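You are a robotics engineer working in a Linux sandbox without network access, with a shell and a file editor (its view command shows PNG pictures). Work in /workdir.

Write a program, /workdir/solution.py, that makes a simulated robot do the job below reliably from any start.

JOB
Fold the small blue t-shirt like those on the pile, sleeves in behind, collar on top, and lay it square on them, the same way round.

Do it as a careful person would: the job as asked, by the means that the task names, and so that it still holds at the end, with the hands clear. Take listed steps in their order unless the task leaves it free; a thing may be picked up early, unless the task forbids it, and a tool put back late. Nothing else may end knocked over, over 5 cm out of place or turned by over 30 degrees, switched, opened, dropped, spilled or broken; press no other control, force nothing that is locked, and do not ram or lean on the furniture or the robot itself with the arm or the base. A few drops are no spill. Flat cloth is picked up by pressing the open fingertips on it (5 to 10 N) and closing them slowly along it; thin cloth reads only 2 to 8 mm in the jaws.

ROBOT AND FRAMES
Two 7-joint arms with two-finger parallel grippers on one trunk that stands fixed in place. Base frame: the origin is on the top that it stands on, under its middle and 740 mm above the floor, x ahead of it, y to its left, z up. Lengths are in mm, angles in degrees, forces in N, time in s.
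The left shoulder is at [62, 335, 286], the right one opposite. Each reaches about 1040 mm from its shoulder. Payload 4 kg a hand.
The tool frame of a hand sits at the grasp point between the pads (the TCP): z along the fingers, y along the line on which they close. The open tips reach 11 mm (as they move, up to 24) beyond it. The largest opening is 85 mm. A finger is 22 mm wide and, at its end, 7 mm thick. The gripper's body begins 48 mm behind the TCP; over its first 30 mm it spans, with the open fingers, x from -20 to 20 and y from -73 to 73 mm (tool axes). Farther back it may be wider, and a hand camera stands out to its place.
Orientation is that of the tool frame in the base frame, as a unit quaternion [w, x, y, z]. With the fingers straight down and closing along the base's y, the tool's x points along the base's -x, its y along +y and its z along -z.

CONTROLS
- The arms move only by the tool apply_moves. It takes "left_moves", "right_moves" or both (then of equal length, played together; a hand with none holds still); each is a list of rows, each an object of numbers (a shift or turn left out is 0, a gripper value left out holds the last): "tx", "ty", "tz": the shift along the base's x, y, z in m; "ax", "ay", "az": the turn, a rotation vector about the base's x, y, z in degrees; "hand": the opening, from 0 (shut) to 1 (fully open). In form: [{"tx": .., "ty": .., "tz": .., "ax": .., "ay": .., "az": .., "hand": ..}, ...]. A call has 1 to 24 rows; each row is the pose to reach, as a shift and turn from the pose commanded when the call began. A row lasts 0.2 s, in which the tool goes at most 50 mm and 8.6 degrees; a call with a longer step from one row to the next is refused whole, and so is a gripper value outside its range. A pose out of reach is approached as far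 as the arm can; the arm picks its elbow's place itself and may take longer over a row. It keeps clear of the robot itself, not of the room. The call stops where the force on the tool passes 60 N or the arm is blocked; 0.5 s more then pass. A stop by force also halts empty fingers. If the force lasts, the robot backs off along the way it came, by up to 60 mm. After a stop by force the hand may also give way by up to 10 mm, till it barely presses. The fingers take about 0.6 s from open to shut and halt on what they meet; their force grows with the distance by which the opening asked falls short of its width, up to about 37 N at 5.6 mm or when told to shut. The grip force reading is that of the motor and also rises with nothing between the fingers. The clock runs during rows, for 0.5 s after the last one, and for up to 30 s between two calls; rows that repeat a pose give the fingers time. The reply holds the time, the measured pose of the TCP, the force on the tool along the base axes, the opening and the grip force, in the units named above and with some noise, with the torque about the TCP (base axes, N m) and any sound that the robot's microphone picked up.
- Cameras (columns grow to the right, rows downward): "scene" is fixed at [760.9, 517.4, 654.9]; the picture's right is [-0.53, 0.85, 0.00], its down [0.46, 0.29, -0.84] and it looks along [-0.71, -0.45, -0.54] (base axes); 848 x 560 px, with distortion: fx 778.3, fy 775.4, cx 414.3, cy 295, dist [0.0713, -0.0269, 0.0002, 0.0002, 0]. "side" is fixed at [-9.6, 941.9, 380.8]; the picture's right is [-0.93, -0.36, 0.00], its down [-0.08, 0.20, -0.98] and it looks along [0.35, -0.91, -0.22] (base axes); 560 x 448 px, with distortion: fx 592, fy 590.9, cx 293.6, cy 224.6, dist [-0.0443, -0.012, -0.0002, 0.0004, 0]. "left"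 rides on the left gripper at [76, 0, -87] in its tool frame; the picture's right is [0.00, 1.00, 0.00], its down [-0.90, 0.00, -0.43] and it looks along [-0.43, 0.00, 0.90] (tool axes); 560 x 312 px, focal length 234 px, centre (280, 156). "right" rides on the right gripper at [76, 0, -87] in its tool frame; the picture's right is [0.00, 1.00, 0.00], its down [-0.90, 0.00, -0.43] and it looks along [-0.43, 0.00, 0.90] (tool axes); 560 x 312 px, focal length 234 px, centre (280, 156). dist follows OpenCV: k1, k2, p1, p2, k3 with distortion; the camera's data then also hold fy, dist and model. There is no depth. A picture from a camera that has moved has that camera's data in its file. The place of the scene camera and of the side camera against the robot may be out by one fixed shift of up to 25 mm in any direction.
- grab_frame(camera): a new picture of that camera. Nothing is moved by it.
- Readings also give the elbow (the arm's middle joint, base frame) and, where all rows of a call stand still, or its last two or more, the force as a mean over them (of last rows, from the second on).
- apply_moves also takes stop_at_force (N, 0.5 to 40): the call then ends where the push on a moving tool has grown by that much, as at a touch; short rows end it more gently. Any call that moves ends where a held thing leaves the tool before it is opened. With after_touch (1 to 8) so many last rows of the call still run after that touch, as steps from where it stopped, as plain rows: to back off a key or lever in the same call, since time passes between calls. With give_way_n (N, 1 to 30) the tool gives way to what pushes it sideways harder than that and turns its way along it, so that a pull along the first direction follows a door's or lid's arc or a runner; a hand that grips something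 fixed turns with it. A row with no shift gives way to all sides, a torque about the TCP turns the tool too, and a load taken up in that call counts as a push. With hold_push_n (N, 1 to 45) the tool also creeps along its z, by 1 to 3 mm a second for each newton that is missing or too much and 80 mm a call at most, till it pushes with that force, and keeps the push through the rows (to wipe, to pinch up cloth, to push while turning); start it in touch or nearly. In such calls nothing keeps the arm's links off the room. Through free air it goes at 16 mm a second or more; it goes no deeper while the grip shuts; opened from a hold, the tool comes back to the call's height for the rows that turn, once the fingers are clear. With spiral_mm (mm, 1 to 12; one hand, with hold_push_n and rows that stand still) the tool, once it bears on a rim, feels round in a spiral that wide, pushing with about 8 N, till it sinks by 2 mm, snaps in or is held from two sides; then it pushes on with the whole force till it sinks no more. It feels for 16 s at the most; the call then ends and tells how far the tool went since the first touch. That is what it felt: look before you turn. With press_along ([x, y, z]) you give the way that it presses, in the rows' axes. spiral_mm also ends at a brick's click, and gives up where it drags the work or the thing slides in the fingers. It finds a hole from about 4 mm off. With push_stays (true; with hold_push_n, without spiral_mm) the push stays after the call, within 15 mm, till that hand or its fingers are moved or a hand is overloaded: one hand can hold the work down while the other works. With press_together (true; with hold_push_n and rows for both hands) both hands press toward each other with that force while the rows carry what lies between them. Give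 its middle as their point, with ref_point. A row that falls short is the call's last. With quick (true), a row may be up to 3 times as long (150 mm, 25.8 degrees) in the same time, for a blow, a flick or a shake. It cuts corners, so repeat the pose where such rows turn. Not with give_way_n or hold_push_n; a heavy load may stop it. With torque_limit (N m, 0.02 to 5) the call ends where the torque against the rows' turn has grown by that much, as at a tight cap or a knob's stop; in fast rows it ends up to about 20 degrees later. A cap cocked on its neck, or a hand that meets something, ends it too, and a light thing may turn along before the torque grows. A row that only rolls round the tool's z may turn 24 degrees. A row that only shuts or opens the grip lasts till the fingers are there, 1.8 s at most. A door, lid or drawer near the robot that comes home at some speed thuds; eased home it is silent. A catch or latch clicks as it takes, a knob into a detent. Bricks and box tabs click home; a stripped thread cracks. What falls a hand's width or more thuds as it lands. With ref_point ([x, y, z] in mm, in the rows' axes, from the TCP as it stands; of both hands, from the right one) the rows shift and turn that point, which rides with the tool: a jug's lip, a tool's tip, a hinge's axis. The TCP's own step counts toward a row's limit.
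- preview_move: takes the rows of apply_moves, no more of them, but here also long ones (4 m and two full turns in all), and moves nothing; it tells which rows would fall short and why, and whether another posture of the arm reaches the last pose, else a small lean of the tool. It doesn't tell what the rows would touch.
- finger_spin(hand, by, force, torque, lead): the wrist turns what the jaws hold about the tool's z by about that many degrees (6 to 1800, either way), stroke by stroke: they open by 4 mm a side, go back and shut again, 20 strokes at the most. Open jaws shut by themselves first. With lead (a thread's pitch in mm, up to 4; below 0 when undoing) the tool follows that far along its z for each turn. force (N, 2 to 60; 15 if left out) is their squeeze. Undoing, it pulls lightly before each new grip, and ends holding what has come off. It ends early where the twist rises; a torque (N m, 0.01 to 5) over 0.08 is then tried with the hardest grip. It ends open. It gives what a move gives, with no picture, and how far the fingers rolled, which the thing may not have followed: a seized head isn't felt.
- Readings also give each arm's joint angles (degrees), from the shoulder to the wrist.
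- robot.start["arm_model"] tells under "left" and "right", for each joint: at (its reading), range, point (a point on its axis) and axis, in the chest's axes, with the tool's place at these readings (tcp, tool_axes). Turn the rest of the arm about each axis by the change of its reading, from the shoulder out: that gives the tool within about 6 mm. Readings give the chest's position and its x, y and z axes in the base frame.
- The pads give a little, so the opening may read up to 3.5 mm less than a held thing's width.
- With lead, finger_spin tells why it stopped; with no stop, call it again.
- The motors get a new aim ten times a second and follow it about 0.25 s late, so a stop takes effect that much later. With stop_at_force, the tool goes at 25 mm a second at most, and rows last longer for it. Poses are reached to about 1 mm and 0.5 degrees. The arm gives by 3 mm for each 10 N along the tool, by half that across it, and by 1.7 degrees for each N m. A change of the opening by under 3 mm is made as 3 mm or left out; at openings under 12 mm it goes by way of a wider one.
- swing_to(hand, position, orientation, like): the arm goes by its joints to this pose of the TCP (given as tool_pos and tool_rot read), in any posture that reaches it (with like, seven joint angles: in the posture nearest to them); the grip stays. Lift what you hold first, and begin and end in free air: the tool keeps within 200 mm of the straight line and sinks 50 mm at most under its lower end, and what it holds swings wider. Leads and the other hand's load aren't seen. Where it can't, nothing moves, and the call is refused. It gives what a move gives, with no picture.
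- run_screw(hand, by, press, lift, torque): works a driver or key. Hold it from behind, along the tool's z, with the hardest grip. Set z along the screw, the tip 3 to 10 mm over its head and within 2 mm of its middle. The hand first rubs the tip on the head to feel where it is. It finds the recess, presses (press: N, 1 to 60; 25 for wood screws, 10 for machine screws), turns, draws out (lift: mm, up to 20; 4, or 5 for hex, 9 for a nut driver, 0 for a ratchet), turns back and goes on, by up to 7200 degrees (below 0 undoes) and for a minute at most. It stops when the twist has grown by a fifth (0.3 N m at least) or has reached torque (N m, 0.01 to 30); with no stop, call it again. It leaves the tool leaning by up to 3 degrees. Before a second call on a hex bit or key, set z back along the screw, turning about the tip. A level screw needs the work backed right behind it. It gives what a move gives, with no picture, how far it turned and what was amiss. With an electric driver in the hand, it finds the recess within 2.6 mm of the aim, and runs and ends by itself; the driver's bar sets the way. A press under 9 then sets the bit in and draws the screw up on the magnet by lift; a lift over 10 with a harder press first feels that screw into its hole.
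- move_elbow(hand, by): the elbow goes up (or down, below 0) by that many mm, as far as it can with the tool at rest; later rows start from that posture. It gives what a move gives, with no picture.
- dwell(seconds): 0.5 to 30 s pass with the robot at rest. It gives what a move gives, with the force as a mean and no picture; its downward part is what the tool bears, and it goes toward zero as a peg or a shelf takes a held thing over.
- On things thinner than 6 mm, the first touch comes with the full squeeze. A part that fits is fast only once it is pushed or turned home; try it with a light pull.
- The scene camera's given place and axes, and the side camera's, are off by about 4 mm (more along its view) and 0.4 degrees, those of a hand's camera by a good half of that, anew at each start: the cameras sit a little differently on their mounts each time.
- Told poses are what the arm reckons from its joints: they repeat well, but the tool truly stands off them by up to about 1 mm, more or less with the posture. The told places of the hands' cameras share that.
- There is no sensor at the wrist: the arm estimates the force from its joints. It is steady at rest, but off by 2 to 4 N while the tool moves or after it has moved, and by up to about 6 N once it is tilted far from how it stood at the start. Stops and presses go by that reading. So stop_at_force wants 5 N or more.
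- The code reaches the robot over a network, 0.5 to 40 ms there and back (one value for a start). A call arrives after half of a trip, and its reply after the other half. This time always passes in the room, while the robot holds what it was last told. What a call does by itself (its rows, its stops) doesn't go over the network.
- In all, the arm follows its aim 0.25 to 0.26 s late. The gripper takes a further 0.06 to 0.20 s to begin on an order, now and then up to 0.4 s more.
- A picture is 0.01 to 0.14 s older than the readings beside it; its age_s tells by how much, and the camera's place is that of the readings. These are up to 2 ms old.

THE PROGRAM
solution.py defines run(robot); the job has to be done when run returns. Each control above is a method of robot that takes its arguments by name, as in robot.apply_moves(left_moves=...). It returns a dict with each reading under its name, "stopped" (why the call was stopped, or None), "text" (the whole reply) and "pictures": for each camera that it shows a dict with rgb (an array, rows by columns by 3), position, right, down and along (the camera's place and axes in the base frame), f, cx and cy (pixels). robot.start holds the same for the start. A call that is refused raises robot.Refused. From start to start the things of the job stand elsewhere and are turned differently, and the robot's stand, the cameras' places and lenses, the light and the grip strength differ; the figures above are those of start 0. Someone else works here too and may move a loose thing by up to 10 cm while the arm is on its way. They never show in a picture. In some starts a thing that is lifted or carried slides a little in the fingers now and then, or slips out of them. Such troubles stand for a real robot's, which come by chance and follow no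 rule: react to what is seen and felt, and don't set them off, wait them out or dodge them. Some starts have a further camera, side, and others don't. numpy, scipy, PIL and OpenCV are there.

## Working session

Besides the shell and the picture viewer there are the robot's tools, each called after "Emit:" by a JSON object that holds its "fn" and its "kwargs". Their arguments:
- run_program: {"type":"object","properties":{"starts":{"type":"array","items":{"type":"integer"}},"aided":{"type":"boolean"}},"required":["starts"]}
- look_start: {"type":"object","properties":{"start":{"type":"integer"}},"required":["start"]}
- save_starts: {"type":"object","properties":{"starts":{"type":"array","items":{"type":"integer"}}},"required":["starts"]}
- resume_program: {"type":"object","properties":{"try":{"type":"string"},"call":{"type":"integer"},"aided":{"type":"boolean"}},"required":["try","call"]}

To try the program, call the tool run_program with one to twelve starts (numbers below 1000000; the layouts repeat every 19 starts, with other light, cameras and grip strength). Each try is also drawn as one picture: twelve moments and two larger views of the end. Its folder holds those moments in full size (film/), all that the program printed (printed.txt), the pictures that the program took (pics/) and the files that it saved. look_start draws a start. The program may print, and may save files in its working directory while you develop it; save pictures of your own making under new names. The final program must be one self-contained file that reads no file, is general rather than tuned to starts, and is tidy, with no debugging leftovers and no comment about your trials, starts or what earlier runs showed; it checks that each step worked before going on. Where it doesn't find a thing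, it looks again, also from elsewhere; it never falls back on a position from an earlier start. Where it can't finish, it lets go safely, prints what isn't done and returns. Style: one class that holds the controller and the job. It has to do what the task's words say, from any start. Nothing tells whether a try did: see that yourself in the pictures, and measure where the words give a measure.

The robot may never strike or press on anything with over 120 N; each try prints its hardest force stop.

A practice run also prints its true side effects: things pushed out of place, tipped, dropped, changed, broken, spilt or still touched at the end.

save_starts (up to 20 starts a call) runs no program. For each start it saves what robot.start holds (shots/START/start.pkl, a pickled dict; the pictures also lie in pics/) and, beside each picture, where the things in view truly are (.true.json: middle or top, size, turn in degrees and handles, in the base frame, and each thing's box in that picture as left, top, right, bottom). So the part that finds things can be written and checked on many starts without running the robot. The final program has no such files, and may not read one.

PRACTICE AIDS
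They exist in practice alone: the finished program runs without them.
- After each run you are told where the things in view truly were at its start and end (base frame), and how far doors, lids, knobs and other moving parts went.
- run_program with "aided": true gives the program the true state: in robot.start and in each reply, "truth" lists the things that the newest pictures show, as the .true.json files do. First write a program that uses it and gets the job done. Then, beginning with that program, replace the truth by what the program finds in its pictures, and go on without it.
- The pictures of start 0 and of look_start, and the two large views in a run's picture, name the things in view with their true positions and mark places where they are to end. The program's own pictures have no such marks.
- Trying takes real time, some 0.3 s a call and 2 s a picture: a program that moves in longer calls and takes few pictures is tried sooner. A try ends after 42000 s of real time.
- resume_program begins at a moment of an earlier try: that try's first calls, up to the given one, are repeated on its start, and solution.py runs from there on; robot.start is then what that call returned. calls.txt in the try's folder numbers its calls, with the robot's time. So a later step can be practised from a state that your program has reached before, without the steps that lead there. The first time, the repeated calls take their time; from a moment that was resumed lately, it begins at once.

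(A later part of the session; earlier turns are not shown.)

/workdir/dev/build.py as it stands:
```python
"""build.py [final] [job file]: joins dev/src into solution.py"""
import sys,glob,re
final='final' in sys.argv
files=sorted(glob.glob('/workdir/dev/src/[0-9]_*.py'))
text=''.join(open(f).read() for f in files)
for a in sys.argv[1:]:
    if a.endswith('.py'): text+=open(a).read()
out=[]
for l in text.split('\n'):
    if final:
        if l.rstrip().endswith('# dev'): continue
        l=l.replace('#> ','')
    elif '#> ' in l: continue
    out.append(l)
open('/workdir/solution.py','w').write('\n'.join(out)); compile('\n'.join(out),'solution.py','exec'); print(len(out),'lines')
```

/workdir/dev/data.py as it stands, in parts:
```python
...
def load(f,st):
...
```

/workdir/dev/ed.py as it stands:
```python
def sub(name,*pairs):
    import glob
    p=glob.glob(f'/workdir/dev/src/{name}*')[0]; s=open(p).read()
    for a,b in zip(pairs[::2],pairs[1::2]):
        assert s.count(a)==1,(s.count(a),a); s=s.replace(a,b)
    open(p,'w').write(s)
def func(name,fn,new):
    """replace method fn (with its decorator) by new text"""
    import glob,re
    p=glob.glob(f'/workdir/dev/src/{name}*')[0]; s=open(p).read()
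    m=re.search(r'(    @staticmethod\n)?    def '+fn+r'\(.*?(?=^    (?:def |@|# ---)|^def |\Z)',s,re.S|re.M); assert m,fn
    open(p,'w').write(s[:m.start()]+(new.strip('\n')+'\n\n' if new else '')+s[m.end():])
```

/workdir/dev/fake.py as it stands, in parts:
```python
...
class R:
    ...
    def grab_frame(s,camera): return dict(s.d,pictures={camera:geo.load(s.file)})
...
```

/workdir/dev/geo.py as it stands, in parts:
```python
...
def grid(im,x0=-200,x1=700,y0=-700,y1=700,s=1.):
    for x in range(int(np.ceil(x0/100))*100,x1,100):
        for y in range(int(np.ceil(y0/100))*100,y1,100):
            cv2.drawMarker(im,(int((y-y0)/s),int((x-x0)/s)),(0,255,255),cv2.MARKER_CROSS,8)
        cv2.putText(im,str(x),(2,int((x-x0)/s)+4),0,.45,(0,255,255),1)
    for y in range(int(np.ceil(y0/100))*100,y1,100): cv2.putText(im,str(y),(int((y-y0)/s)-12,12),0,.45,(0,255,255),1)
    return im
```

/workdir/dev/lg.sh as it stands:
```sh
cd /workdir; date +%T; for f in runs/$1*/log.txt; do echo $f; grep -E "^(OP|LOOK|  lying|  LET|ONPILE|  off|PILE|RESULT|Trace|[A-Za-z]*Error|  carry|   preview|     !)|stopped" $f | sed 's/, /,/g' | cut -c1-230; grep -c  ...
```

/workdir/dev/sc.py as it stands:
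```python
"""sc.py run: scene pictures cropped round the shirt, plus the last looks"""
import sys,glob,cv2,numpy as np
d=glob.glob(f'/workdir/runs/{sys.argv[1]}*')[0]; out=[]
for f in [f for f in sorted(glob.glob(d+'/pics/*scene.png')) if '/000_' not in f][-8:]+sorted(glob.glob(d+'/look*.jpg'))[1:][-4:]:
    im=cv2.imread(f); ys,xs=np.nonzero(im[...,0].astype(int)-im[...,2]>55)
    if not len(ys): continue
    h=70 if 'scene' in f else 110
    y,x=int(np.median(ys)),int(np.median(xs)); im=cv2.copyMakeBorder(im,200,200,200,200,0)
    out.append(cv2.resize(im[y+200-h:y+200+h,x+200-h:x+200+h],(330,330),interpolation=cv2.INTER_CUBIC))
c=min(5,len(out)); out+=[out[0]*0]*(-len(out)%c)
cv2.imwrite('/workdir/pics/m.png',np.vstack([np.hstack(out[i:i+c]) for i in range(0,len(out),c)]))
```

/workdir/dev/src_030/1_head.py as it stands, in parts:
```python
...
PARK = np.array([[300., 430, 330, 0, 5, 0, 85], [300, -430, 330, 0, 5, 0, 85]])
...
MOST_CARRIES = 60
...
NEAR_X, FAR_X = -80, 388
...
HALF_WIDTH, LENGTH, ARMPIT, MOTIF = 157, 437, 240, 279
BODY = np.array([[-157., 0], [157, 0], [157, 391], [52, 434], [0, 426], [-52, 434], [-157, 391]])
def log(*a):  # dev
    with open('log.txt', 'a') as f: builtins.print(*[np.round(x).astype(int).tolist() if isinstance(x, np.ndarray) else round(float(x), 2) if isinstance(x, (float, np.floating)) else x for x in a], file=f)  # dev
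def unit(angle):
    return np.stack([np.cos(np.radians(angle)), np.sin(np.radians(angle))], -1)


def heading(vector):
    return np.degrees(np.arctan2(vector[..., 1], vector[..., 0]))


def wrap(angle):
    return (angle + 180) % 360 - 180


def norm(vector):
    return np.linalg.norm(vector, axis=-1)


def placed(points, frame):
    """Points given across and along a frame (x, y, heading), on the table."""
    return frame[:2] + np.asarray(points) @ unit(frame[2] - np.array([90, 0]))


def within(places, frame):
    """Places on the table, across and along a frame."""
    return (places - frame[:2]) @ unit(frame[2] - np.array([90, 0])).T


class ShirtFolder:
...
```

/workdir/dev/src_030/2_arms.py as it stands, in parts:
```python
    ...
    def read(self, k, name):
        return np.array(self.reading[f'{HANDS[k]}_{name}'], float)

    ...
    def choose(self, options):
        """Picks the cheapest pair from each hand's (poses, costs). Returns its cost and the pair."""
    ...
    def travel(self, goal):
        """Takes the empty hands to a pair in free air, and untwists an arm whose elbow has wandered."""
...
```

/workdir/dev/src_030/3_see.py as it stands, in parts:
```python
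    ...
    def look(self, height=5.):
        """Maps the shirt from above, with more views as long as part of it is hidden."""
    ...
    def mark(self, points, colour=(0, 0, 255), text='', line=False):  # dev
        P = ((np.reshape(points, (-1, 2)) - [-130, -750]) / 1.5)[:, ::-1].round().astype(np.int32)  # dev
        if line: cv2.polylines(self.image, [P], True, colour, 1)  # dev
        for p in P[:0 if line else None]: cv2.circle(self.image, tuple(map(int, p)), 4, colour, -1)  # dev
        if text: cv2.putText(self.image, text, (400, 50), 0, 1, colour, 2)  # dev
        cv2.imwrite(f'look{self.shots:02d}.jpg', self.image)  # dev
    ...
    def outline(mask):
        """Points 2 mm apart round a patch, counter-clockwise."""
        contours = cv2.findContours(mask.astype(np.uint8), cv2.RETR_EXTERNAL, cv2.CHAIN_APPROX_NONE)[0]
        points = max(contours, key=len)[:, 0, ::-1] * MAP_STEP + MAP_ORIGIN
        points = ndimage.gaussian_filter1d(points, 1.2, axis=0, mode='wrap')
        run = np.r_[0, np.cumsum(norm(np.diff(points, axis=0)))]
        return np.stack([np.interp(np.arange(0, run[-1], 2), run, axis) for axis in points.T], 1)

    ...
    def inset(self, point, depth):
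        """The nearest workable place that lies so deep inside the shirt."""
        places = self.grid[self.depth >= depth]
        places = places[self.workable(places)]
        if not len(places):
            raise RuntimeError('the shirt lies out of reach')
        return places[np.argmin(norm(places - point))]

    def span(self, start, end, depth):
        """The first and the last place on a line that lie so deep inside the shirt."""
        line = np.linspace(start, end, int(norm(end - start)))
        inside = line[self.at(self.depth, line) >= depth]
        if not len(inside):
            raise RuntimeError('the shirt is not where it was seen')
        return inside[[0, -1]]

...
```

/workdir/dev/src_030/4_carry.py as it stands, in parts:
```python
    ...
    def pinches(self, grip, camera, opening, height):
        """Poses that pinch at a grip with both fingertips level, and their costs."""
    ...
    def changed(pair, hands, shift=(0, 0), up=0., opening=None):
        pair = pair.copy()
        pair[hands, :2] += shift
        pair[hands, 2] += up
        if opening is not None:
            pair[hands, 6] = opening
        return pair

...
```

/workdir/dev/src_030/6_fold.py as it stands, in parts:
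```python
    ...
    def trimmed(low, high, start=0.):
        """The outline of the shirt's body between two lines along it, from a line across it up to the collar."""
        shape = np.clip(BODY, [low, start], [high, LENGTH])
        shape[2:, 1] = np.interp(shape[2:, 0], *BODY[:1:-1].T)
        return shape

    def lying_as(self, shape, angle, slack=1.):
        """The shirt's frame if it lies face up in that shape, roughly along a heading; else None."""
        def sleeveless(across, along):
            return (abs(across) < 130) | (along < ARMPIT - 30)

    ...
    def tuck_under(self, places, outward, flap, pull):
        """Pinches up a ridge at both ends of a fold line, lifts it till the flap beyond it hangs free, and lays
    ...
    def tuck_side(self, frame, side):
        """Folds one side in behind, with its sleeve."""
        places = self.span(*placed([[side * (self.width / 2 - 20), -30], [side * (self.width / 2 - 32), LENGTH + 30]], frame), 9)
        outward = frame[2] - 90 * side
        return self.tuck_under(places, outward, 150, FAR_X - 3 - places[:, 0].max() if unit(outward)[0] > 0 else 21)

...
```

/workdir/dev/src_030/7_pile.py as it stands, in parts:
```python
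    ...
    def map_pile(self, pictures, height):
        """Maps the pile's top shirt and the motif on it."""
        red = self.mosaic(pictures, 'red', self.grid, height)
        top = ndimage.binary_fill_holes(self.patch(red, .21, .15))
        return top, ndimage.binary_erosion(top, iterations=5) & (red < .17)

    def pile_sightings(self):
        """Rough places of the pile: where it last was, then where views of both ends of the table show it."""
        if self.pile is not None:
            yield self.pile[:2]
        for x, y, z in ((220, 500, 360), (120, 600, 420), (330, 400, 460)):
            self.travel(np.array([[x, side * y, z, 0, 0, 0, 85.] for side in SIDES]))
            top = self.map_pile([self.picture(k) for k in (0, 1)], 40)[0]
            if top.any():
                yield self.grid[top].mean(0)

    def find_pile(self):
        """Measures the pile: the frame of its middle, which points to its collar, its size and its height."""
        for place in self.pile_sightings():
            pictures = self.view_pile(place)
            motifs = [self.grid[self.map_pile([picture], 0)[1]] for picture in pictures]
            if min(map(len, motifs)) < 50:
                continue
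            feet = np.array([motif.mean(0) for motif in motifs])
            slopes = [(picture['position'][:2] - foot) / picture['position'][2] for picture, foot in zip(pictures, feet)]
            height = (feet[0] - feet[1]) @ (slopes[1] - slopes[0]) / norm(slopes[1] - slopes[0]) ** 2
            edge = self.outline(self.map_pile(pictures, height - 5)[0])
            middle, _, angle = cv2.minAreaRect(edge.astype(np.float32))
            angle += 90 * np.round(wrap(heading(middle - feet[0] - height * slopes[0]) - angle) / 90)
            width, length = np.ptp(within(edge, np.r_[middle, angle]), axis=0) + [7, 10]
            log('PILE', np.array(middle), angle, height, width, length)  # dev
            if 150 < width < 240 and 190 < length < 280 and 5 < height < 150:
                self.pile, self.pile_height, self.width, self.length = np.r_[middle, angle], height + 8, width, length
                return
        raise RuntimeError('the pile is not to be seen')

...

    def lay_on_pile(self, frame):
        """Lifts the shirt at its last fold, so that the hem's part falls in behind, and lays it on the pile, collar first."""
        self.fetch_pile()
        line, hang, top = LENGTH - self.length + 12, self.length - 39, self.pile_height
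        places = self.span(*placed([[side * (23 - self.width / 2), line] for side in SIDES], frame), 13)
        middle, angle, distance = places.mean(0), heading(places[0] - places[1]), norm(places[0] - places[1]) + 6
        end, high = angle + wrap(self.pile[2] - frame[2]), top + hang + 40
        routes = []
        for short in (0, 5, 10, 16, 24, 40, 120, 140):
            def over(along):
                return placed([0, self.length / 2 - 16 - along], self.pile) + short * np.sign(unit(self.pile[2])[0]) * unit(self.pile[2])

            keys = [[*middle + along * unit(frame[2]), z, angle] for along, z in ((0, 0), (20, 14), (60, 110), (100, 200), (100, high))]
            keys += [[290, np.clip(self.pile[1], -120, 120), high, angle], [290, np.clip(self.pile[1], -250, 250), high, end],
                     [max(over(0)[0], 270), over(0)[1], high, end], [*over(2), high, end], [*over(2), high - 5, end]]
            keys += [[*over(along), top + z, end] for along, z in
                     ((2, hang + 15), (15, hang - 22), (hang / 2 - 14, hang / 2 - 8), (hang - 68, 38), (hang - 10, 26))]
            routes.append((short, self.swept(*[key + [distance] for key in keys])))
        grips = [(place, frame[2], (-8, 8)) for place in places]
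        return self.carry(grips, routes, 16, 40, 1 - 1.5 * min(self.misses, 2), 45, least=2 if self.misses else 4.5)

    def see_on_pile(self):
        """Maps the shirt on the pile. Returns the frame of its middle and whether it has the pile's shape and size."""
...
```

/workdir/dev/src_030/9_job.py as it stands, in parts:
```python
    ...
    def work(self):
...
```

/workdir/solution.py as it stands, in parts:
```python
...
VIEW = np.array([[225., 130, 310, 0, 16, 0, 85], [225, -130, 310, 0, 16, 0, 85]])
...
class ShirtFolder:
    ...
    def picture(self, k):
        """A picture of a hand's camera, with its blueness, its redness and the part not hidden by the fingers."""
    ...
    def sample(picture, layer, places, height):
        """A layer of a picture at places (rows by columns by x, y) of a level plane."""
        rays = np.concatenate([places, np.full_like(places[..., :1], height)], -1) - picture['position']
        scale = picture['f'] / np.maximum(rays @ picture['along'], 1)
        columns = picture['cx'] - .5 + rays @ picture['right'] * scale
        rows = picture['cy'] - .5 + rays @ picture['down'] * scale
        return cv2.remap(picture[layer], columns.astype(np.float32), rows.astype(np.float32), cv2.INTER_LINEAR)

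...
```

```bash
cd /workdir/dev; cat x.sh; python3 - <<'E'
from ed import *
sub('7',"line, hang, top = LENGTH - self.length + 12, self.length - 39, self.pile_height","line, hang, top = LENGTH - self.length + 4, self.length - 31, self.pile_height")
E
cat > job_x.py <<'E'
def peek(f, tag):
    r = f.robot.grab_frame(camera='scene')
    for t in r['truth']:
        if 'blue' in t['name']:
            c = np.array(t['corners']); m = (f.pair[0, :3] + f.pair[1, :3]) / 2; a = f.pair[1, :3] - f.pair[0, :3]; a /= norm(a)
            log('RESULT', tag, f.reading['clock'], 'corners u', (c - m) @ a, 'z', c[:, 2], 'own u', (np.array(t['own_corners']) - m) @ a, 'd', norm(np.cross(np.array(t['own_corners']) - m, a)), 'neck', (t['neck'] - m) @ a, norm(np.cross(t['neck'] - m, a)), 'top', t['top_z'])


def run(robot):
    f = ShirtFolder(robot)
    f.pile, f.pile_height, f.width, f.length = np.array([215, 520, 181.2]), 42, 190, 230
    f.find_pile = lambda: 0
    go = f.go
    def chunked(path, stride=100.):
        if len(path) < 12 or f.pair[0, 6]: return go(path, stride)
        n = len(path); cuts = [0, n - 6, n - 3, n]
        for a, b in zip(cuts, cuts[1:]):
            go(path[a:b], stride)
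            peek(f, f'{b}/{n}')
        return True
    f.go = chunked
    holding = f.holding; f.holding = lambda least=.7: holding()
    try:
        f.look(8); half = f.width / 2 - 14
        f.lay_on_pile(f.lying_as(f.trimmed(-half, half), 95, 1.4))
        f.see_on_pile()
    except Exception: log(traceback.format_exc()); print(traceback.format_exc()[-300:])
E
python3 build.py job_x.py
```

```text
cd /workdir/dev; bash lg.sh $1 | grep -v -E "^(LOOK|runs|  lying)" | cut -c1-200; grep -h -o "'corners.*'top_z': [0-9.]*" ../runs/$1_*/log.txt | tail -n +2 | sed 's/\.0//g'; python3 sc.py $1
1112 lines
```

Emit:
{"fn": "resume_program", "kwargs": {"try": "030_start35", "call": 117, "aided": true}}

```text
start 35: the program ran to its end; ended at 220 s after 3 calls; force stops 0; side effects: none; picture: runs/031_start35/film.png
truly, at the start (base frame, mm): small blue t-shirt middle [300.0, 199.0, 26.0], its own corners (two of the hem, then the upper outer ends) [[283.0, 206.0, 1.0], [313.0, 147.0, 1.0], [332.0, 109.0, 5.0], [239.0, 276.0, 1.0]], the middle of its top edge [293.0, 84.0, 1.0], 24% lying open; folded old t-shirt middle [214.0, 520.0, 31.0], turned 91.0 degrees; folded old t-shirt middle [215.0, 528.0, 10.0], turned 89.0 degrees
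truly, at the end (base frame, mm): small blue t-shirt middle [199.0, -83.0, 13.0], its own corners (two of the hem, then the upper outer ends) [[171.0, -257.0, 4.0], [269.0, -207.0, 16.0], [245.0, -170.0, 1.0], [69.0, 15.0, 7.0]], the middle of its top edge [118.0, 42.0, 2.0], 41% lying open
 frame), 13)
                        ~~~~~~^^^^^^^^^^^^^^^^^^^^^^^^^^^^^^^^^^^^^^^^^^^^^^^^^^^^^^^^^^^^^^^^^
  File "solution.py", line 69, in placed
    return frame[:2] + np.asarray(points) @ unit(frame[2] - np.array([90, 0]))
           ~~~~~^^^^
TypeError: 'NoneType' object is not subscriptable
```

```bash
cd /workdir; cat runs/031_start35/log.txt | cut -c1-200 | head; diff <(head -120 runs/030_start35/calls.txt) <(head -120 runs/031_start35/calls.txt) | head -20; head -5 runs/031_start35/calls.txt
```

```text
  [219.9] rows 1 real 2 
      l [225, 130, 310, 0, 16, 0, 85] err [0, 0, 0, 0] F [0, 0, 0] w 85.1 q [59, -13, -7, 115, 14, 72, -70] el [16, 415, 696]
      r [225, -130, 310, 0, 16, 0, 85] err [0, 1, 1, 0] F [1, 1, -1] w 85.1 q [58, -13, -9, 115, 13, 72, -70] el [14, -414, 696]
LOOK 1 area 59548 motif 0 clock 219.9
   truth ["{'name': 'small blue t-shirt', 'centre': [199.0, -83.0, 13.0], 'corners': [[71.0, 66.0, 11.0], [149.0, -252.0, 2.0], [335.0, -232.0, 10.0], [130.0, 117.0, 4.0]], 'top_z': 46.0, 'own_corners
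  lying [283, -253, 114] wrong 2.39 4.29 motif [999, 999] 
Traceback (most recent call last):
  File "solution.py", line 1109, in run
    f.lay_on_pile(f.lying_as(f.trimmed(-half, half), 95, 1.4))
    ~~~~~~~~~~~~~^^^^^^^^^^^^^^^^^^^^^^^^^^^^^^^^^^^^^^^^^^^^^
29,120c29,120
< 29 55.1 s apply_moves
< 30 56.9 s move_elbow
< 31 58.0 s apply_moves
< 32 58.0 s grab_frame
< 33 58.1 s grab_frame
< 34 61.5 s apply_moves
< 35 63.5 s apply_moves
< 36 64.2 s apply_moves
< 37 65.9 s apply_moves
< 38 65.9 s preview_move
< 39 66.0 s grab_frame
< 40 67.5 s apply_moves
< 41 68.2 s apply_moves
< 42 73.7 s apply_moves
< 43 75.5 s apply_moves
< 44 77.7 s apply_moves
< 45 79.8 s apply_moves
< 46 81.8 s apply_moves
< 47 83.1 s apply_moves
1 3.9 s apply_moves
2 4.7 s apply_moves
3 8.1 s move_elbow
4 9.4 s swing_to
5 10.2 s apply_moves
```

View /workdir/runs/031_start35/film.png

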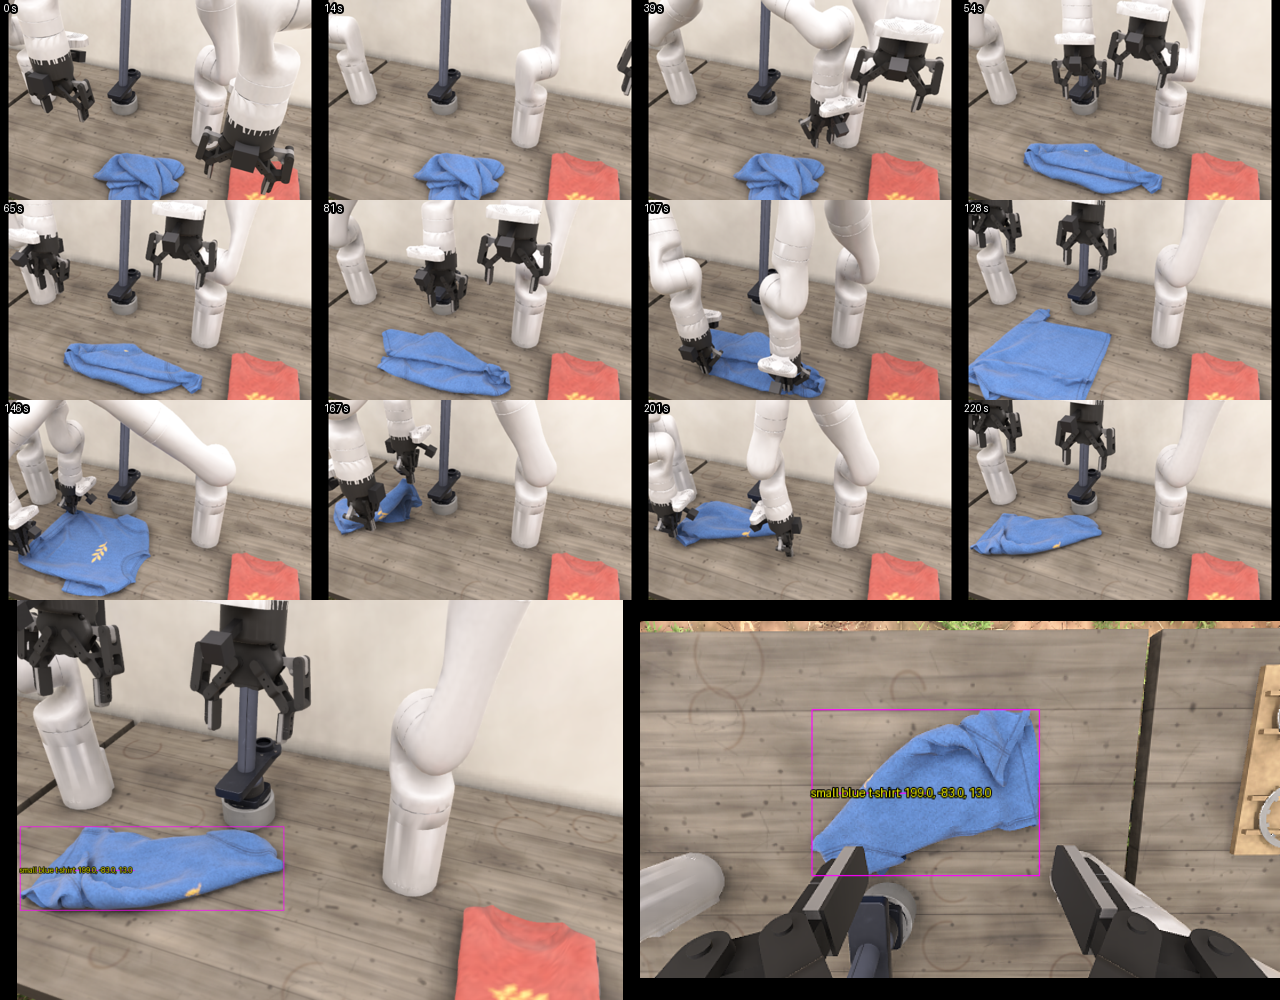

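```bash
cd /workdir/dev; cat > fl.py <<'E'
"""fl.py run: true hem corners, sleeve ends and neck in the fitted frame after each fold step"""
import sys,glob,re,numpy as np
sys.path.insert(0,'/workdir'); from solution import within
for d in sorted(glob.glob(f'/workdir/runs/{sys.argv[1]}_*'),key=lambda d:int(d.split('start')[-1])):
    op=None
    for l in open(d+'/log.txt'):
        if l.startswith('OP'): op=l.split()[1:]
        if 'truth' in l and 'own_corners' in l:
            own=np.array(eval(re.search(r"'own_corners': (\[\[.*?\]\])",l)[1])); cor=np.array(eval(re.search(r"'corners': (\[\[.*?\]\])",l)[1]))
        if l.startswith('  lying') and op and op[0]=='fold':
            fr=np.array(eval(re.search(r"\[.*?\]",l)[0]),float); o=np.c_[within(own[:,:2],fr),own[:,2]].round().astype(int)
            print(d.split('start')[-1],'F'+op[1],'hem',sorted(o[:2].tolist()),'sleeves',o[2:].tolist(),'corners',sorted(within(cor[:,:2],fr).round().astype(int).tolist(),key=lambda p:(p[1]>250,p[0]))); op=None
E
python3 fl.py 030 | sed 's/, /,/g' | sort -k2,2 -s
```

```text
19 F0 hem [[-142,6,2],[27,6,2]] sleeves [[-65,341,2],[-209,292,14]] corners [[-150,2],[80,8],[-186,349],[67,422]]
21 F0 hem [[-147,8,17],[12,-4,2]] sleeves [[-53,314,1],[-144,333,1]] corners [[-150,7],[80,-2],[-172,374],[80,425]]
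24 F0 hem [[-150,7,13],[10,0,1]] sleeves [[-58,322,1],[-216,337,1]] corners [[-147,5],[78,-1],[-226,333],[81,427]]
25 F0 hem [[-138,5,7],[19,3,2]] sleeves [[-62,338,1],[-230,347,9]] corners [[-148,4],[79,5],[-230,347],[84,428]]
25 F0 hem [[-146,9,10],[8,-2,3]] sleeves [[-66,307,6],[-211,339,3]] corners [[-158,8],[86,3],[-198,359],[72,439]]
27 F0 hem [[-147,12,11],[-7,16,2]] sleeves [[-31,341,1],[-134,370,16]] corners [[-153,13],[83,0],[-182,367],[82,426]]
29 F0 hem [[-156,14,2],[10,3,2]] sleeves [[7,302,1],[-200,307,7]] corners [[-156,14],[77,0],[-135,395],[83,424]]
31 F0 hem [[-151,10,4],[4,-1,2]] sleeves [[-64,334,1],[-196,348,4]] corners [[-160,13],[84,2],[-193,357],[81,440]]
32 F0 hem [[-143,9,5],[5,-1,11]] sleeves [[-62,308,2],[-206,332,12]] corners [[-153,10],[85,5],[-181,372],[71,440]]
34 F0 hem [[-152,10,11],[0,5,2]] sleeves [[-89,341,1],[-191,316,1]] corners [[-157,9],[80,7],[-157,387],[79,430]]
34 F0 hem [[-140,6,2],[9,9,2]] sleeves [[-39,347,1],[-221,337,1]] corners [[-149,7],[81,11],[-221,337],[72,437]]
35 F0 hem [[-148,11,11],[18,2,9]] sleeves [[-60,328,2],[-197,343,4]] corners [[-154,11],[85,4],[-208,338],[76,440]]
36 F0 hem [[-142,12,2],[-15,23,2]] sleeves [[-50,323,1],[-210,317,1]] corners [[-173,23],[82,-1],[-193,347],[79,424]]
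37 F0 hem [[-159,3,3],[2,12,2]] sleeves [[-86,325,1],[-197,321,2]] corners [[-159,3],[80,-5],[-169,370],[79,433]]
19 F1 hem [[-20,0,5],[31,7,2]] sleeves [[-23,345,11],[-83,315,1]] corners [[-86,7],[77,8],[-77,430],[68,418]]
21 F1 hem [[-17,7,2],[26,3,2]] sleeves [[34,308,16],[-10,352,8]] corners [[-96,11],[79,3],[-88,424],[79,421]]
24 F1 hem [[-4,2,2],[21,3,2]] sleeves [[38,308,25],[-2,331,3]] corners [[-88,5],[77,1],[-73,427],[74,424]]
25 F1 hem [[-13,11,2],[32,2,2]] sleeves [[49,316,16],[15,356,8]] corners [[-92,7],[76,5],[-83,427],[81,422]]
25 F1 hem [[-24,3,2],[17,2,2]] sleeves [[59,318,22],[41,347,9]] corners [[-87,5],[83,3],[-87,420],[81,426]]
27 F1 hem [[-21,14,2],[-7,23,2]] sleeves [[23,314,28],[4,348,13]] corners [[-90,6],[67,-4],[-83,417],[83,419]]
29 F1 hem [[-17,10,4],[24,3,2]] sleeves [[25,300,1],[-10,344,1]] corners [[-94,9],[79,6],[-88,412],[68,424]]
31 F1 hem [[-36,6,2],[20,3,2]] sleeves [[36,337,8],[22,350,14]] corners [[-92,10],[85,5],[-87,418],[87,426]]
32 F1 hem [[-40,6,2],[12,1,7]] sleeves [[62,303,20],[33,332,12]] corners [[-97,11],[79,2],[-75,426],[82,424]]
34 F1 hem [[-17,10,2],[32,7,2]] sleeves [[1,350,13],[-31,333,2]] corners [[-83,8],[92,7],[-76,424],[92,420]]
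34 F1 hem [[-28,0,11],[11,14,2]] sleeves [[38,322,28],[20,345,12]] corners [[-78,2],[79,8],[-91,410],[77,424]]
35 F1 hem [[-32,3,2],[35,4,8]] sleeves [[15,313,19],[29,344,5]] corners [[-93,5],[82,3],[-92,410],[70,429]]
36 F1 hem [[-22,8,2],[-14,29,2]] sleeves [[-46,314,1],[-13,336,9]] corners [[-84,2],[73,2],[-66,431],[65,428]]
37 F1 hem [[-12,9,2],[2,24,2]] sleeves [[-67,325,3],[14,345,8]] corners [[-90,7],[65,-3],[-79,417],[82,416]]
19 F2 hem [[-41,242,2],[60,235,4]] sleeves [[-24,351,10],[-88,327,1]] corners [[-87,136],[75,145],[-67,442],[78,417]]
21 F2 hem [[-26,236,11],[41,247,4]] sleeves [[35,305,17],[-11,352,7]] corners [[-93,135],[77,145],[-84,429],[80,418]]
24 F2 hem [[-19,266,8],[136,221,2]] sleeves [[38,311,24],[-3,335,2]] corners [[-82,146],[97,139],[-74,432],[73,427]]
25 F2 hem [[-70,270,2],[99,234,12]] sleeves [[48,332,17],[17,372,7]] corners [[-97,157],[74,151],[-77,450],[85,434]]
25 F2 hem [[-81,250,9],[49,258,11]] sleeves [[55,317,22],[38,346,9]] corners [[-95,145],[69,140],[-87,422],[80,423]]
27 F2 hem [[-30,214,2],[29,239,2]] sleeves [[22,313,28],[1,348,13]] corners [[-97,144],[79,135],[-80,424],[84,417]]
29 F2 hem [[-84,254,2],[85,258,3]] sleeves [[23,300,1],[-10,347,1]] corners [[-100,134],[66,139],[-85,418],[76,420]]
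31 F2 hem [[-53,246,8],[64,259,2]] sleeves [[39,339,7],[27,352,14]] corners [[-88,143],[85,145],[-78,425],[93,425]]
32 F2 hem [[-51,245,6],[31,259,1]] sleeves [[57,305,22],[28,334,12]] corners [[-93,140],[77,141],[-76,431],[80,425]]
34 F2 hem [[-48,258,4],[99,222,2]] sleeves [[8,365,13],[-25,349,1]] corners [[-66,143],[108,151],[-78,436],[98,434]]
34 F2 hem [[-52,251,1],[37,229,13]] sleeves [[39,324,29],[22,345,11]] corners [[-92,147],[68,143],[-83,420],[84,422]]
35 F2 hem [[-64,254,5],[76,261,9]] sleeves [[19,312,19],[35,341,5]] corners [[-98,141],[78,139],[-80,419],[67,438]]
36 F2 hem [[-33,232,2],[14,253,2]] sleeves [[-45,325,1],[-8,345,9]] corners [[-87,129],[81,146],[-74,423],[79,429]]
37 F2 hem [[-17,219,2],[43,231,2]] sleeves [[-67,328,2],[13,348,8]] corners [[-81,118],[77,140],[-79,422],[81,417]]
27 F3 hem [[-31,224,2],[33,237,2]] sleeves [[26,307,28],[3,340,13]] corners [[-98,161],[72,143],[-75,421],[88,407]]
29 F3 hem [[-88,251,2],[84,253,3]] sleeves [[23,292,1],[-9,338,1]] corners [[-102,143],[68,145],[-89,409],[73,411]]
34 F3 hem [[-48,251,2],[53,233,12]] sleeves [[43,324,28],[25,344,11]] corners [[-80,146],[87,162],[-83,416],[85,422]]
37 F3 hem [[-20,227,2],[41,232,2]] sleeves [[-69,325,1],[11,345,7]] corners [[-89,136],[77,149],[-80,416],[80,414]]
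```

```bash
cd /workdir; for f in runs/030*/log.txt; do grep ^PILE $f | awk '{printf "%s %s %s | ", $5,$6,$7}'; echo; done; ls runs/030_start36/pics | head -12; cat runs/030_start36/pics/$(ls runs/030_start36/pics | grep json | sed -n 6p) | head -c 600; sed -n 1,25p dev/t13.py
```

```text
31.16 190.97 231.05 | 32.23 190.81 230.15 | 
34.61 191.58 232.73 | 35.94 191.21 232.47 | 36.31 191.49 231.64 | 
33.21 190.3 231.06 | 33.19 190.36 230.89 | 
37.02 190.1 229.24 | 36.99 190.12 229.05 | 
29.12 192.03 231.54 | 30.33 191.76 231.93 | 29.84 192.04 231.45 | 
33.34 192.28 231.49 | 36.62 191.6 230.16 | 32.2 192.5 231.68 | 
34.05 191.02 231.72 | 34.43 190.8 231.25 | 
36.37 189.97 231.13 | 32.43 192.14 233.04 | 
35.35 191.14 231.4 | 34.67 191.11 231.52 | 36.72 191.3 230.7 | 
34.42 191.75 230.1 | 35.36 190.35 229.48 | 
38.66 192.08 233.13 | 44.42 191.87 229.47 | 
37.5 191.07 230.17 | 36.64 191.1 231.09 | 35.99 191.13 231.16 | 
000_left.json
000_left.png
000_right.json
000_right.png
000_scene.json
000_scene.png
000_side.json
000_side.png
006_left.json
006_left.png
007_right.json
007_right.png
{"position": [296.0, -500.8, 471.0], "right": [0.0005, -1.0, -0.0032], "down": [-0.9032, -0.0017, 0.4293], "along": [-0.4293, 0.0027, -0.9032], "f": 233.8, "cx": 280.0, "cy": 156.0, "age_s": 0.086}from data import *
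import time
r,f=make(0); f.report=lambda n:0; gaps=[]
S.log=lambda *a: gaps.append(np.round(a[1:]).tolist()) if a[0]=='   gaps' else show(*a[2:]) if a[0]=='  carry' else 0
f.width,f.length,f.pile_height,f.pile=189,229,42,np.array([164,520,180.])
def travel(g): f.pair=g.copy()
f.travel=travel; f.holding=lambda *a:[0,1]; f.reachable=lambda p:True; ends=[]
f.go=lambda p,s=0:(p and (ends.append(p[-1]) or travel(p[-1]))) or True
for st in states(['021']):
    if st['area']>120000:
        load(f,st)
        for collar in (False,True):
            m,fr=f.find_end(collar,None)
            if m>.6 and (st['op']=='shoulders')==collar:
                f.pair=S.VIEW.copy(); gaps.clear(); f.carries=0; f.lift_by_end(collar,fr); show('   ',st['s'],st['n'],collar,f.face_up(),fr[2],'end y',ends[-1][:,1].mean(),len(gaps))
```

```bash
cd /workdir/dev; cat > t14.py <<'E'
import sys,glob,json,cv2,numpy as np; sys.path.insert(0,'/workdir')
import solution as S; from scipy import ndimage
S.log=lambda *a:None
f=S.ShirtFolder.__new__(S.ShirtFolder); f.grid=np.stack(np.indices(S.MAP_SHAPE),-1)*S.MAP_STEP+S.MAP_ORIGIN; f.pair=S.VIEW.copy(); f.width,f.length=190,230
class R:
    def grab_frame(s,camera): return {'pictures':{camera:s.p}}
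f.robot=R()
def pic(j):
    p={k:np.array(v) if isinstance(v,list) else v for k,v in json.load(open(j)).items()}; p['rgb']=cv2.imread(j[:-4]+'png')[...,::-1]; f.robot.p=p; return f.picture(0)
def level(ps,places,hs):
    sc=[]
    for h in hs:
        a,b=(f.sample(p,'shade',places,h) for p in ps); a,b=(x-ndimage.gaussian_filter(x,5) for x in (a,b)); sc.append(np.corrcoef(a.ravel(),b.ravel())[0,1])
    return int(hs[np.argmax(sc)]),round(float(max(sc)),2)
if __name__=='__main__':
  for d in sorted(glob.glob('/workdir/runs/030_*')):
    P=[l for l in open(d+'/log.txt') if l.startswith('PILE')][0]; c=np.array(eval(P[5:P.index(']')+1])); out=[]
    J=[j for j in sorted(glob.glob(d+'/pics/*t.json')) if abs(json.load(open(j))['position'][2]-458)<8 and abs(abs(json.load(open(j))['position'][1]-c[1])-60)<12 and abs(json.load(open(j))['position'][0]-c[0]-48)<25]
    for a,b in list(zip(J[::2],J[1::2]))[:-1]:
        ps=[pic(a),pic(b)]; G=np.stack(np.indices((90,70)),-1)*2.-[90,70]; T=np.stack(np.indices((100,30)),-1)*2.-[130,30]
        out.append((level(ps,c+G,np.arange(10,70)),level(ps,c+T+[0,np.sign(c[1])*145],np.arange(-25,25))))
    print(d[-2:],out)
E
python3 t14.py
```

```text
19 [((29, 0.92), (-13, 0.21)), ((31, 0.91), (-4, 0.2))]
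21 [((34, 0.91), (-17, 0.22)), ((34, 0.9), (-19, 0.23))]
24 [((32, 0.92), (7, 0.22)), ((32, 0.92), (-5, 0.23))]
25 [((34, 0.96), (8, 0.21)), ((33, 0.96), (-1, 0.31))]
27 [((27, 0.91), (-4, 0.27)), ((28, 0.92), (-5, 0.29)), ((28, 0.92), (-10, 0.31))]
29 [((31, 0.96), (-8, 0.17)), ((32, 0.97), (-10, 0.2)), ((30, 0.96), (-8, 0.22))]
31 [((33, 0.96), (6, 0.7)), ((34, 0.96), (4, 0.7))]
32 [((36, 0.89), (3, 0.22)), ((31, 0.89), (-7, 0.25))]
34 [((34, 0.98), (-2, 0.32)), ((34, 0.98), (3, 0.41)), ((34, 0.97), (1, 0.37))]
35 [((32, 0.94), (-1, 0.34)), ((31, 0.95), (-1, 0.36))]
36 [((39, 0.97), (5, 0.36)), ((37, 0.97), (5, 0.39))]
37 [((35, 0.92), (7, 0.32)), ((35, 0.92), (8, 0.3)), ((36, 0.92), (5, 0.29))]
```

```bash
cd /workdir/dev; python3 - <<'E'
import glob,json
for s in range(19):
    for j in glob.glob(f'/workdir/shots/{s}/**/*.true.json',recursive=True):
        t=json.load(open(j)); t=t if isinstance(t,list) else t.get('things',[])
        b=[x for x in t if 'blue' in x['name']]
        if b: print(s,b[0]['centre'][:2],end='; '); break
E
python3 - <<'E'
from ed import *
sub('7','''            motifs = [self.grid[self.map_pile([picture], 0)[1]] for picture in pictures]
            if min(map(len, motifs)) < 50:
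                continue
            feet = np.array([motif.mean(0) for motif in motifs])
            slopes = [(picture['position'][:2] - foot) / picture['position'][2] for picture, foot in zip(pictures, feet)]
            height = (feet[0] - feet[1]) @ (slopes[1] - slopes[0]) / norm(slopes[1] - slopes[0]) ** 2
            edge = self.outline(self.map_pile(pictures, height - 5)[0])
            middle, _, angle = cv2.minAreaRect(edge.astype(np.float32))
            angle += 90 * np.round(wrap(heading(middle - feet[0] - height * slopes[0]) - angle) / 90)
''','''            height = max(range(150), key=lambda level: self.agreement(pictures, place, level))
            top, motif = self.map_pile(pictures, height - 4)
            if motif.sum() < 40:
                continue
            edge = self.outline(top)
            middle, _, angle = cv2.minAreaRect(edge.astype(np.float32))
            angle += 90 * np.round(wrap(heading(middle - self.grid[motif].mean(0)) - angle) / 90)
''',"5 < height < 150","5 < height < 145","height + 8, width","height + 9, width",
'''    def pile_sightings(self):''','''    def agreement(self, pictures, place, height):
        """How well two pictures agree round a place, if what they show there lies at that height."""
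        places = place + np.stack(np.indices((80, 70)), -1) * 2. - [80, 70]
        shades = [self.sample(picture, 'shade', places, height) for picture in pictures]
        first, second = ((shade - ndimage.gaussian_filter(shade, 5)).ravel() for shade in shades)
        return first @ second / (norm(first) * norm(second) + 1e-9)

    def pile_sightings(self):''',
"    def lay_on_pile(self, frame):","    def lay_on_pile(self, frame, line=None):",
"line, hang, top = LENGTH - self.length + 4, self.length - 31, self.pile_height","line, hang, top = line or LENGTH - self.length + 4, self.length - 33, self.pile_height",
", least=2 if self.misses else 4.5","")
E
cat > job_var.py <<'E'
class Variant(ShirtFolder):
    def side(self, frame, side, start, u0, u1):
        places = self.span(*placed([[side * u0, start - 25], [side * u1, LENGTH + 25]], frame), 9)
        if self.variant == 4: places[1] -= 10 * unit(frame[2])
        places[0] += 5 * unit(frame[2])
        outward = frame[2] - 90 * side
        return self.tuck_under(places, outward, 150, FAR_X - 3 - places[:, 0].max() if unit(outward)[0] > 0 else 21)

    def hem(self, frame, line):
        places = self.span(*placed([[-150, line], [150, line]], frame), 12)
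        places = np.array([self.inset(p, 9) for p in places])
        return self.tuck_under(places, frame[2] + 180, line + 2, 25)

    def fold(self, frame):
        half, outer = self.width / 2 - 14, 1 if unit(frame[2])[1] > 0 else -1
        one = sorted((outer * half, -outer * HALF_WIDTH))
        if self.variant == 1:
            shapes = [BODY, self.trimmed(*one), self.trimmed(-half, half)]
            steps = [lambda: self.tuck_side(frame, outer), lambda: self.tuck_side(frame, -outer), lambda: self.lay_on_pile(frame)]
        else:
            L, u0 = (120, 82) if self.variant == 2 else (208, 79)
            shapes = [BODY, self.trimmed(-HALF_WIDTH, HALF_WIDTH, L - 6), self.trimmed(*one, L - 6), self.trimmed(-half, half, L - 6)]
            steps = [lambda: self.hem(frame, L), lambda: self.side(frame, outer, L, u0, 61), lambda: self.side(frame, -outer, L, u0, 61),
                     lambda: self.lay_on_pile(frame, None if self.variant == 2 else within(self.span(*placed([[0, 100], [0, 300]], frame), 9)[0], frame)[1])]
        stage = 0
        for _ in range(len(steps) + 3):
            done = steps[stage]()
            self.mark([], text=f'fold{stage}'); log('OP fold', stage, done)
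            if done and stage == len(steps) - 1:
                return True
            self.look(8)
            stage += bool(done)
            found = self.lying_as(shapes[stage], frame[2], 3)
            if found is None: return False
            frame = found
            if stage == 1 and self.variant == 4:
                frame[:2] = placed([within(self.grid[self.motif].mean(0), frame)[0], 0], frame)
        return False

    def pat(self):
        k = int(self.pile[1] < 0); path = []
        for u, v in ((0, -85), (0, -30), (0, 25)):
            for z in (75, 16, 16, 75):
                options = [(PARK[j][None], np.zeros(1)) for j in (0, 1)]
                options[k] = self.pinches((placed([u, v], self.pile), 0, (0, 0)), 0, 85, self.pile_height + z)
                path.append(self.choose(options)[1])
        self.travel(self.changed(path[0], [k], up=100)); self.go(path, 40)


def run(robot):
    f = Variant(robot); f.carries = MOST_CARRIES - 20
    t = [t for c in ('scene', 'left', 'right') for t in robot.grab_frame(camera=c)['truth'] if 'blue' in t['name']][0]
    f.variant = VAR[min(VAR, key=lambda c: norm(np.subtract(c, t['centre'][:2])))]; log('RESULT variant', f.variant)
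    f.slide = lambda frame: None
    square = f.square_up
    def both():
        square(); f.pat(); return square()
    f.square_up = both
    f.work()
E
```

```text
0 [222.0, 213.0]; 1 [170.0, 176.0]; 2 [-19.0, -183.0]; 3 [250.0, 113.0]; 4 [261.0, 206.0]; 5 [124.0, -164.0]; 6 [238.0, 183.0]; 7 [202.0, 132.0]; 8 [259.0, 125.0]; 9 [234.0, 135.0]; 10 [206.0, 120.0]; 11 [184.0, 102.0]; 12 [249.0, 219.0]; 13 [167.0, 165.0]; 14 [144.0, -153.0]; 15 [139.0, 140.0]; 16 [300.0, 199.0]; 17 [254.0, 179.0]; 18 [255.0, 110.0]; 
```

```bash
cd /workdir/dev; cat >> job_var.py <<'E'


VAR = {(222, 213): 1, (170, 176): 2, (250, 113): 4, (261, 206): 1, (202, 132): 2, (234, 135): 4, (184, 102): 1, (167, 165): 2, (144, -153): 4, (139, 140): 1, (300, 199): 2, (-19, -183): 4}
E
python3 - <<'E'
from ed import *
sub('6',"(along < ARMPIT - 30)","(along < ARMPIT - 15)")
E
python3 build.py job_var.py; cat > t15.py <<'E'
from t14 import *
def show(*a): print(*[np.round(x).astype(int).tolist() if isinstance(x,np.ndarray) else round(x,1) if isinstance(x,float) else x for x in a])
S.log=lambda *a: show(*a) if a[0] in('PILE','  carry') else 0
for d in sorted(glob.glob('/workdir/runs/030_*')):
    P=[l for l in open(d+'/log.txt') if l.startswith('PILE')][0]; c=np.array(eval(P[5:P.index(']')+1]))
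    J=[j for j in sorted(glob.glob(d+'/pics/*t.json')) if abs(json.load(open(j))['position'][2]-458)<8 and abs(abs(json.load(open(j))['position'][1]-c[1])-60)<12 and abs(json.load(open(j))['position'][0]-c[0]-48)<25]
    f.view_pile=lambda p:[pic(J[0]),pic(J[1])]; f.pile=np.r_[c,0.]; f.find_pile()
g=S.Variant.__new__(S.Variant); g.__dict__=f.__dict__; f=g; f.chance=np.random.default_rng(0); f.carries=f.misses=0
def travel(g): f.pair=g.copy()
f.travel=travel; f.holding=lambda *a:[0,1]; f.reachable=lambda p:True; f.still_there=lambda *a:True; f.mark=lambda *a,**k:0
f.go=lambda p,s=0:(len(p) and travel(p[-1])) or True
def put(shape,fr):
    m=np.zeros(S.MAP_SHAPE,np.uint8); cv2.fillPoly(m,[((S.placed(shape,fr)-S.MAP_ORIGIN)/2)[:,::-1].round().astype(np.int32)],1); f.cloth=m>0
    f.depth=2*np.where(f.cloth,ndimage.distance_transform_edt(f.cloth),-ndimage.distance_transform_edt(~f.cloth))
import re
frames=[]
for d in sorted(glob.glob('/workdir/runs/030_*')):
    L=open(d+'/log.txt').read().split('OP fold 0')[0]; frames.append(np.array(eval(re.findall(r'lying (\[.*?\])',L)[-1]),float))
f.variant=2
for fr in frames[:8]:
    show(fr)
    for L in (120,208):
        put(S.BODY,fr); f.pair=S.VIEW.copy(); f.carries=0; print('    ->',f.hem(fr,L))
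f.pat()
E
python3 t15.py | cut -c1-170
```

```text
1152 lines
PILE [170, 520] 181.3 29 191.0 231.6
PILE [37, -524] 1.8 34 191.6 232.7
PILE [136, -521] 1.3 32 190.3 231.1
PILE [166, 519] 181.6 34 190.0 230.4
PILE [165, 519] -179.5 27 192.7 231.8
PILE [170, 518] 181.2 32 192.3 231.5
PILE [161, 516] 181.9 33 191.1 231.7
PILE [170, 521] 181.4 36 189.8 230.5
PILE [168, 516] 181.4 34 191.1 231.4
PILE [216, 518] 181.2 32 192.1 230.9
PILE [167, 518] -178.3 39 191.9 232.4
PILE [167, 520] 181.6 35 191.1 231.8
[237, -217, 92]
  carry [[86.0, -102.0], [380.0, -92.0]] plans [(3.7, [0, 1]), (3.7, [0, 1]), (3.7, [0, 1]), (3.7, [0, 1]), (5.1, [1, 0]), (5.1, [1, 0])] took 0.8
    -> True
  carry [[82.0, -14.0], [376.0, -4.0]] plans [(40.7, [1, 0]), (40.7, [1, 0]), (51.7, [0, 1]), (51.7, [0, 1]), (64.9, [1, 0]), (65.0, [1, 0])] took 0.9
    -> None
[257, -215, 98]
  carry [[96.0, -116.0], [384.0, -76.0]] plans [(0.4, [0, 1]), (0.4, [0, 1]), (0.5, [0, 1]), (0.5, [0, 1]), (2.0, [1, 0]), (2.0, [1, 0])] took 0.7
    -> True
  carry [[84.0, -30.0], [372.0, 12.0]] plans [(50.4, [0, 1]), (50.8, [0, 1]), (55.2, [0, 1]), (55.4, [0, 1]), (62.3, [1, 0]), (62.4, [1, 0])] took 0.8
    -> None
[222, -175, 84]
  carry [[88.0, -40.0], [380.0, -72.0]] plans [(14.6, [0, 1]), (14.6, [0, 1]), (14.9, [1, 0]), (15.5, [1, 0]), (19.1, [1, 0]), (19.6, [1, 0])] took 0.9
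    -> True
  carry [[98.0, 48.0], [388.0, 16.0]] plans [(7.2, [0, 1]), (7.2, [0, 1]), (7.5, [1, 0]), (7.9, [1, 0]), (8.9, [1, 0]), (9.3, [1, 0])] took 0.8
    -> True
[235, -176, 85]
  carry [[98.0, -44.0], [388.0, -70.0]] plans [(7.5, [0, 1]), (7.6, [1, 0]), (7.6, [0, 1]), (7.9, [1, 0]), (11.6, [1, 0]), (11.7, [0, 1])] took 1.0
    -> True
  carry [[106.0, 44.0], [388.0, 18.0]] plans [(4.4, [0, 1]), (4.4, [1, 0]), (4.5, [0, 1]), (5.3, [1, 0]), (7.6, [1, 0]), (7.8, [1, 0])] took 0.8
    -> True
[212, -192, 80]
  carry [[90.0, -48.0], [376.0, -100.0]] plans [(10.3, [0, 1]), (10.3, [0, 1]), (10.6, [1, 0]), (11.2, [1, 0]), (14.2, [0, 1]), (14.3, [0, 1])] took 1.0
    -> True
  carry [[104.0, 38.0], [388.0, -12.0]] plans [(6.4, [0, 1]), (6.4, [0, 1]), (6.5, [1, 0]), (6.6, [1, 0]), (9.2, [1, 0]), (9.3, [1, 0])] took 0.8
    -> True
[261, -175, 95]
  carry [[104.0, -68.0], [388.0, -42.0]] plans [(7.1, [1, 0]), (7.1, [1, 0]), (7.2, [0, 1]), (7.5, [0, 1]), (7.5, [0, 1]), (7.7, [0, 1])] took 0.8
    -> True
  carry [[96.0, 20.0], [388.0, 46.0]] plans [(7.0, [0, 1]), (7.0, [1, 0]), (7.1, [0, 1]), (7.1, [1, 0]), (15.4, [1, 0]), (15.5, [0, 1])] took 0.8
    -> True
[247, -216, 92]
  carry [[96.0, -102.0], [388.0, -90.0]] plans [(1.6, [0, 1]), (1.6, [0, 1]), (1.6, [0, 1]), (1.6, [0, 1]), (2.9, [1, 0]), (2.9, [1, 0])] took 0.7
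    -> True
  carry [[92.0, -14.0], [386.0, -2.0]] plans [(15.1, [0, 1]), (15.1, [1, 0]), (15.1, [1, 0]), (15.3, [0, 1]), (22.9, [0, 1]), (23.4, [0, 1])] took 0.8
    -> None
[270, -220, 90]
  carry [[122.0, -100.0], [388.0, -100.0]] plans [(0.0, [0, 1]), (0.0, [0, 1]), (0.1, [0, 1]), (0.1, [0, 1]), (1.0, [1, 0]), (1.0, [1, 0])] took 0.6
    -> True
  carry [[122.0, -12.0], [388.0, -12.0]] plans [(1.9, [0, 1]), (1.9, [0, 1]), (1.9, [1, 0]), (1.9, [1, 0]), (8.5, [0, 1]), (8.7, [0, 1])] took 0.7
    -> True
```

```bash
cd /workdir/dev; python3 - <<'E'
s=open('job_var.py').read()
s=s.replace("        places = np.array([self.inset(p, 9) for p in places])\n","        if line > 150: places[:, 0] = np.maximum(places[:, 0], 102)\n        places = np.array([self.inset(p, 9) for p in places])\n")
open('job_var.py','w').write(s)
E
python3 build.py job_var.py; python3 t15.py | grep -- '->' | paste -s
```

```text
1153 lines
    -> True	    -> True	    -> True	    -> True	    -> True	    -> True	    -> True	    -> True	    -> True	    -> True	    -> True	    -> True	    -> True	    -> True	    -> True	    -> True
```

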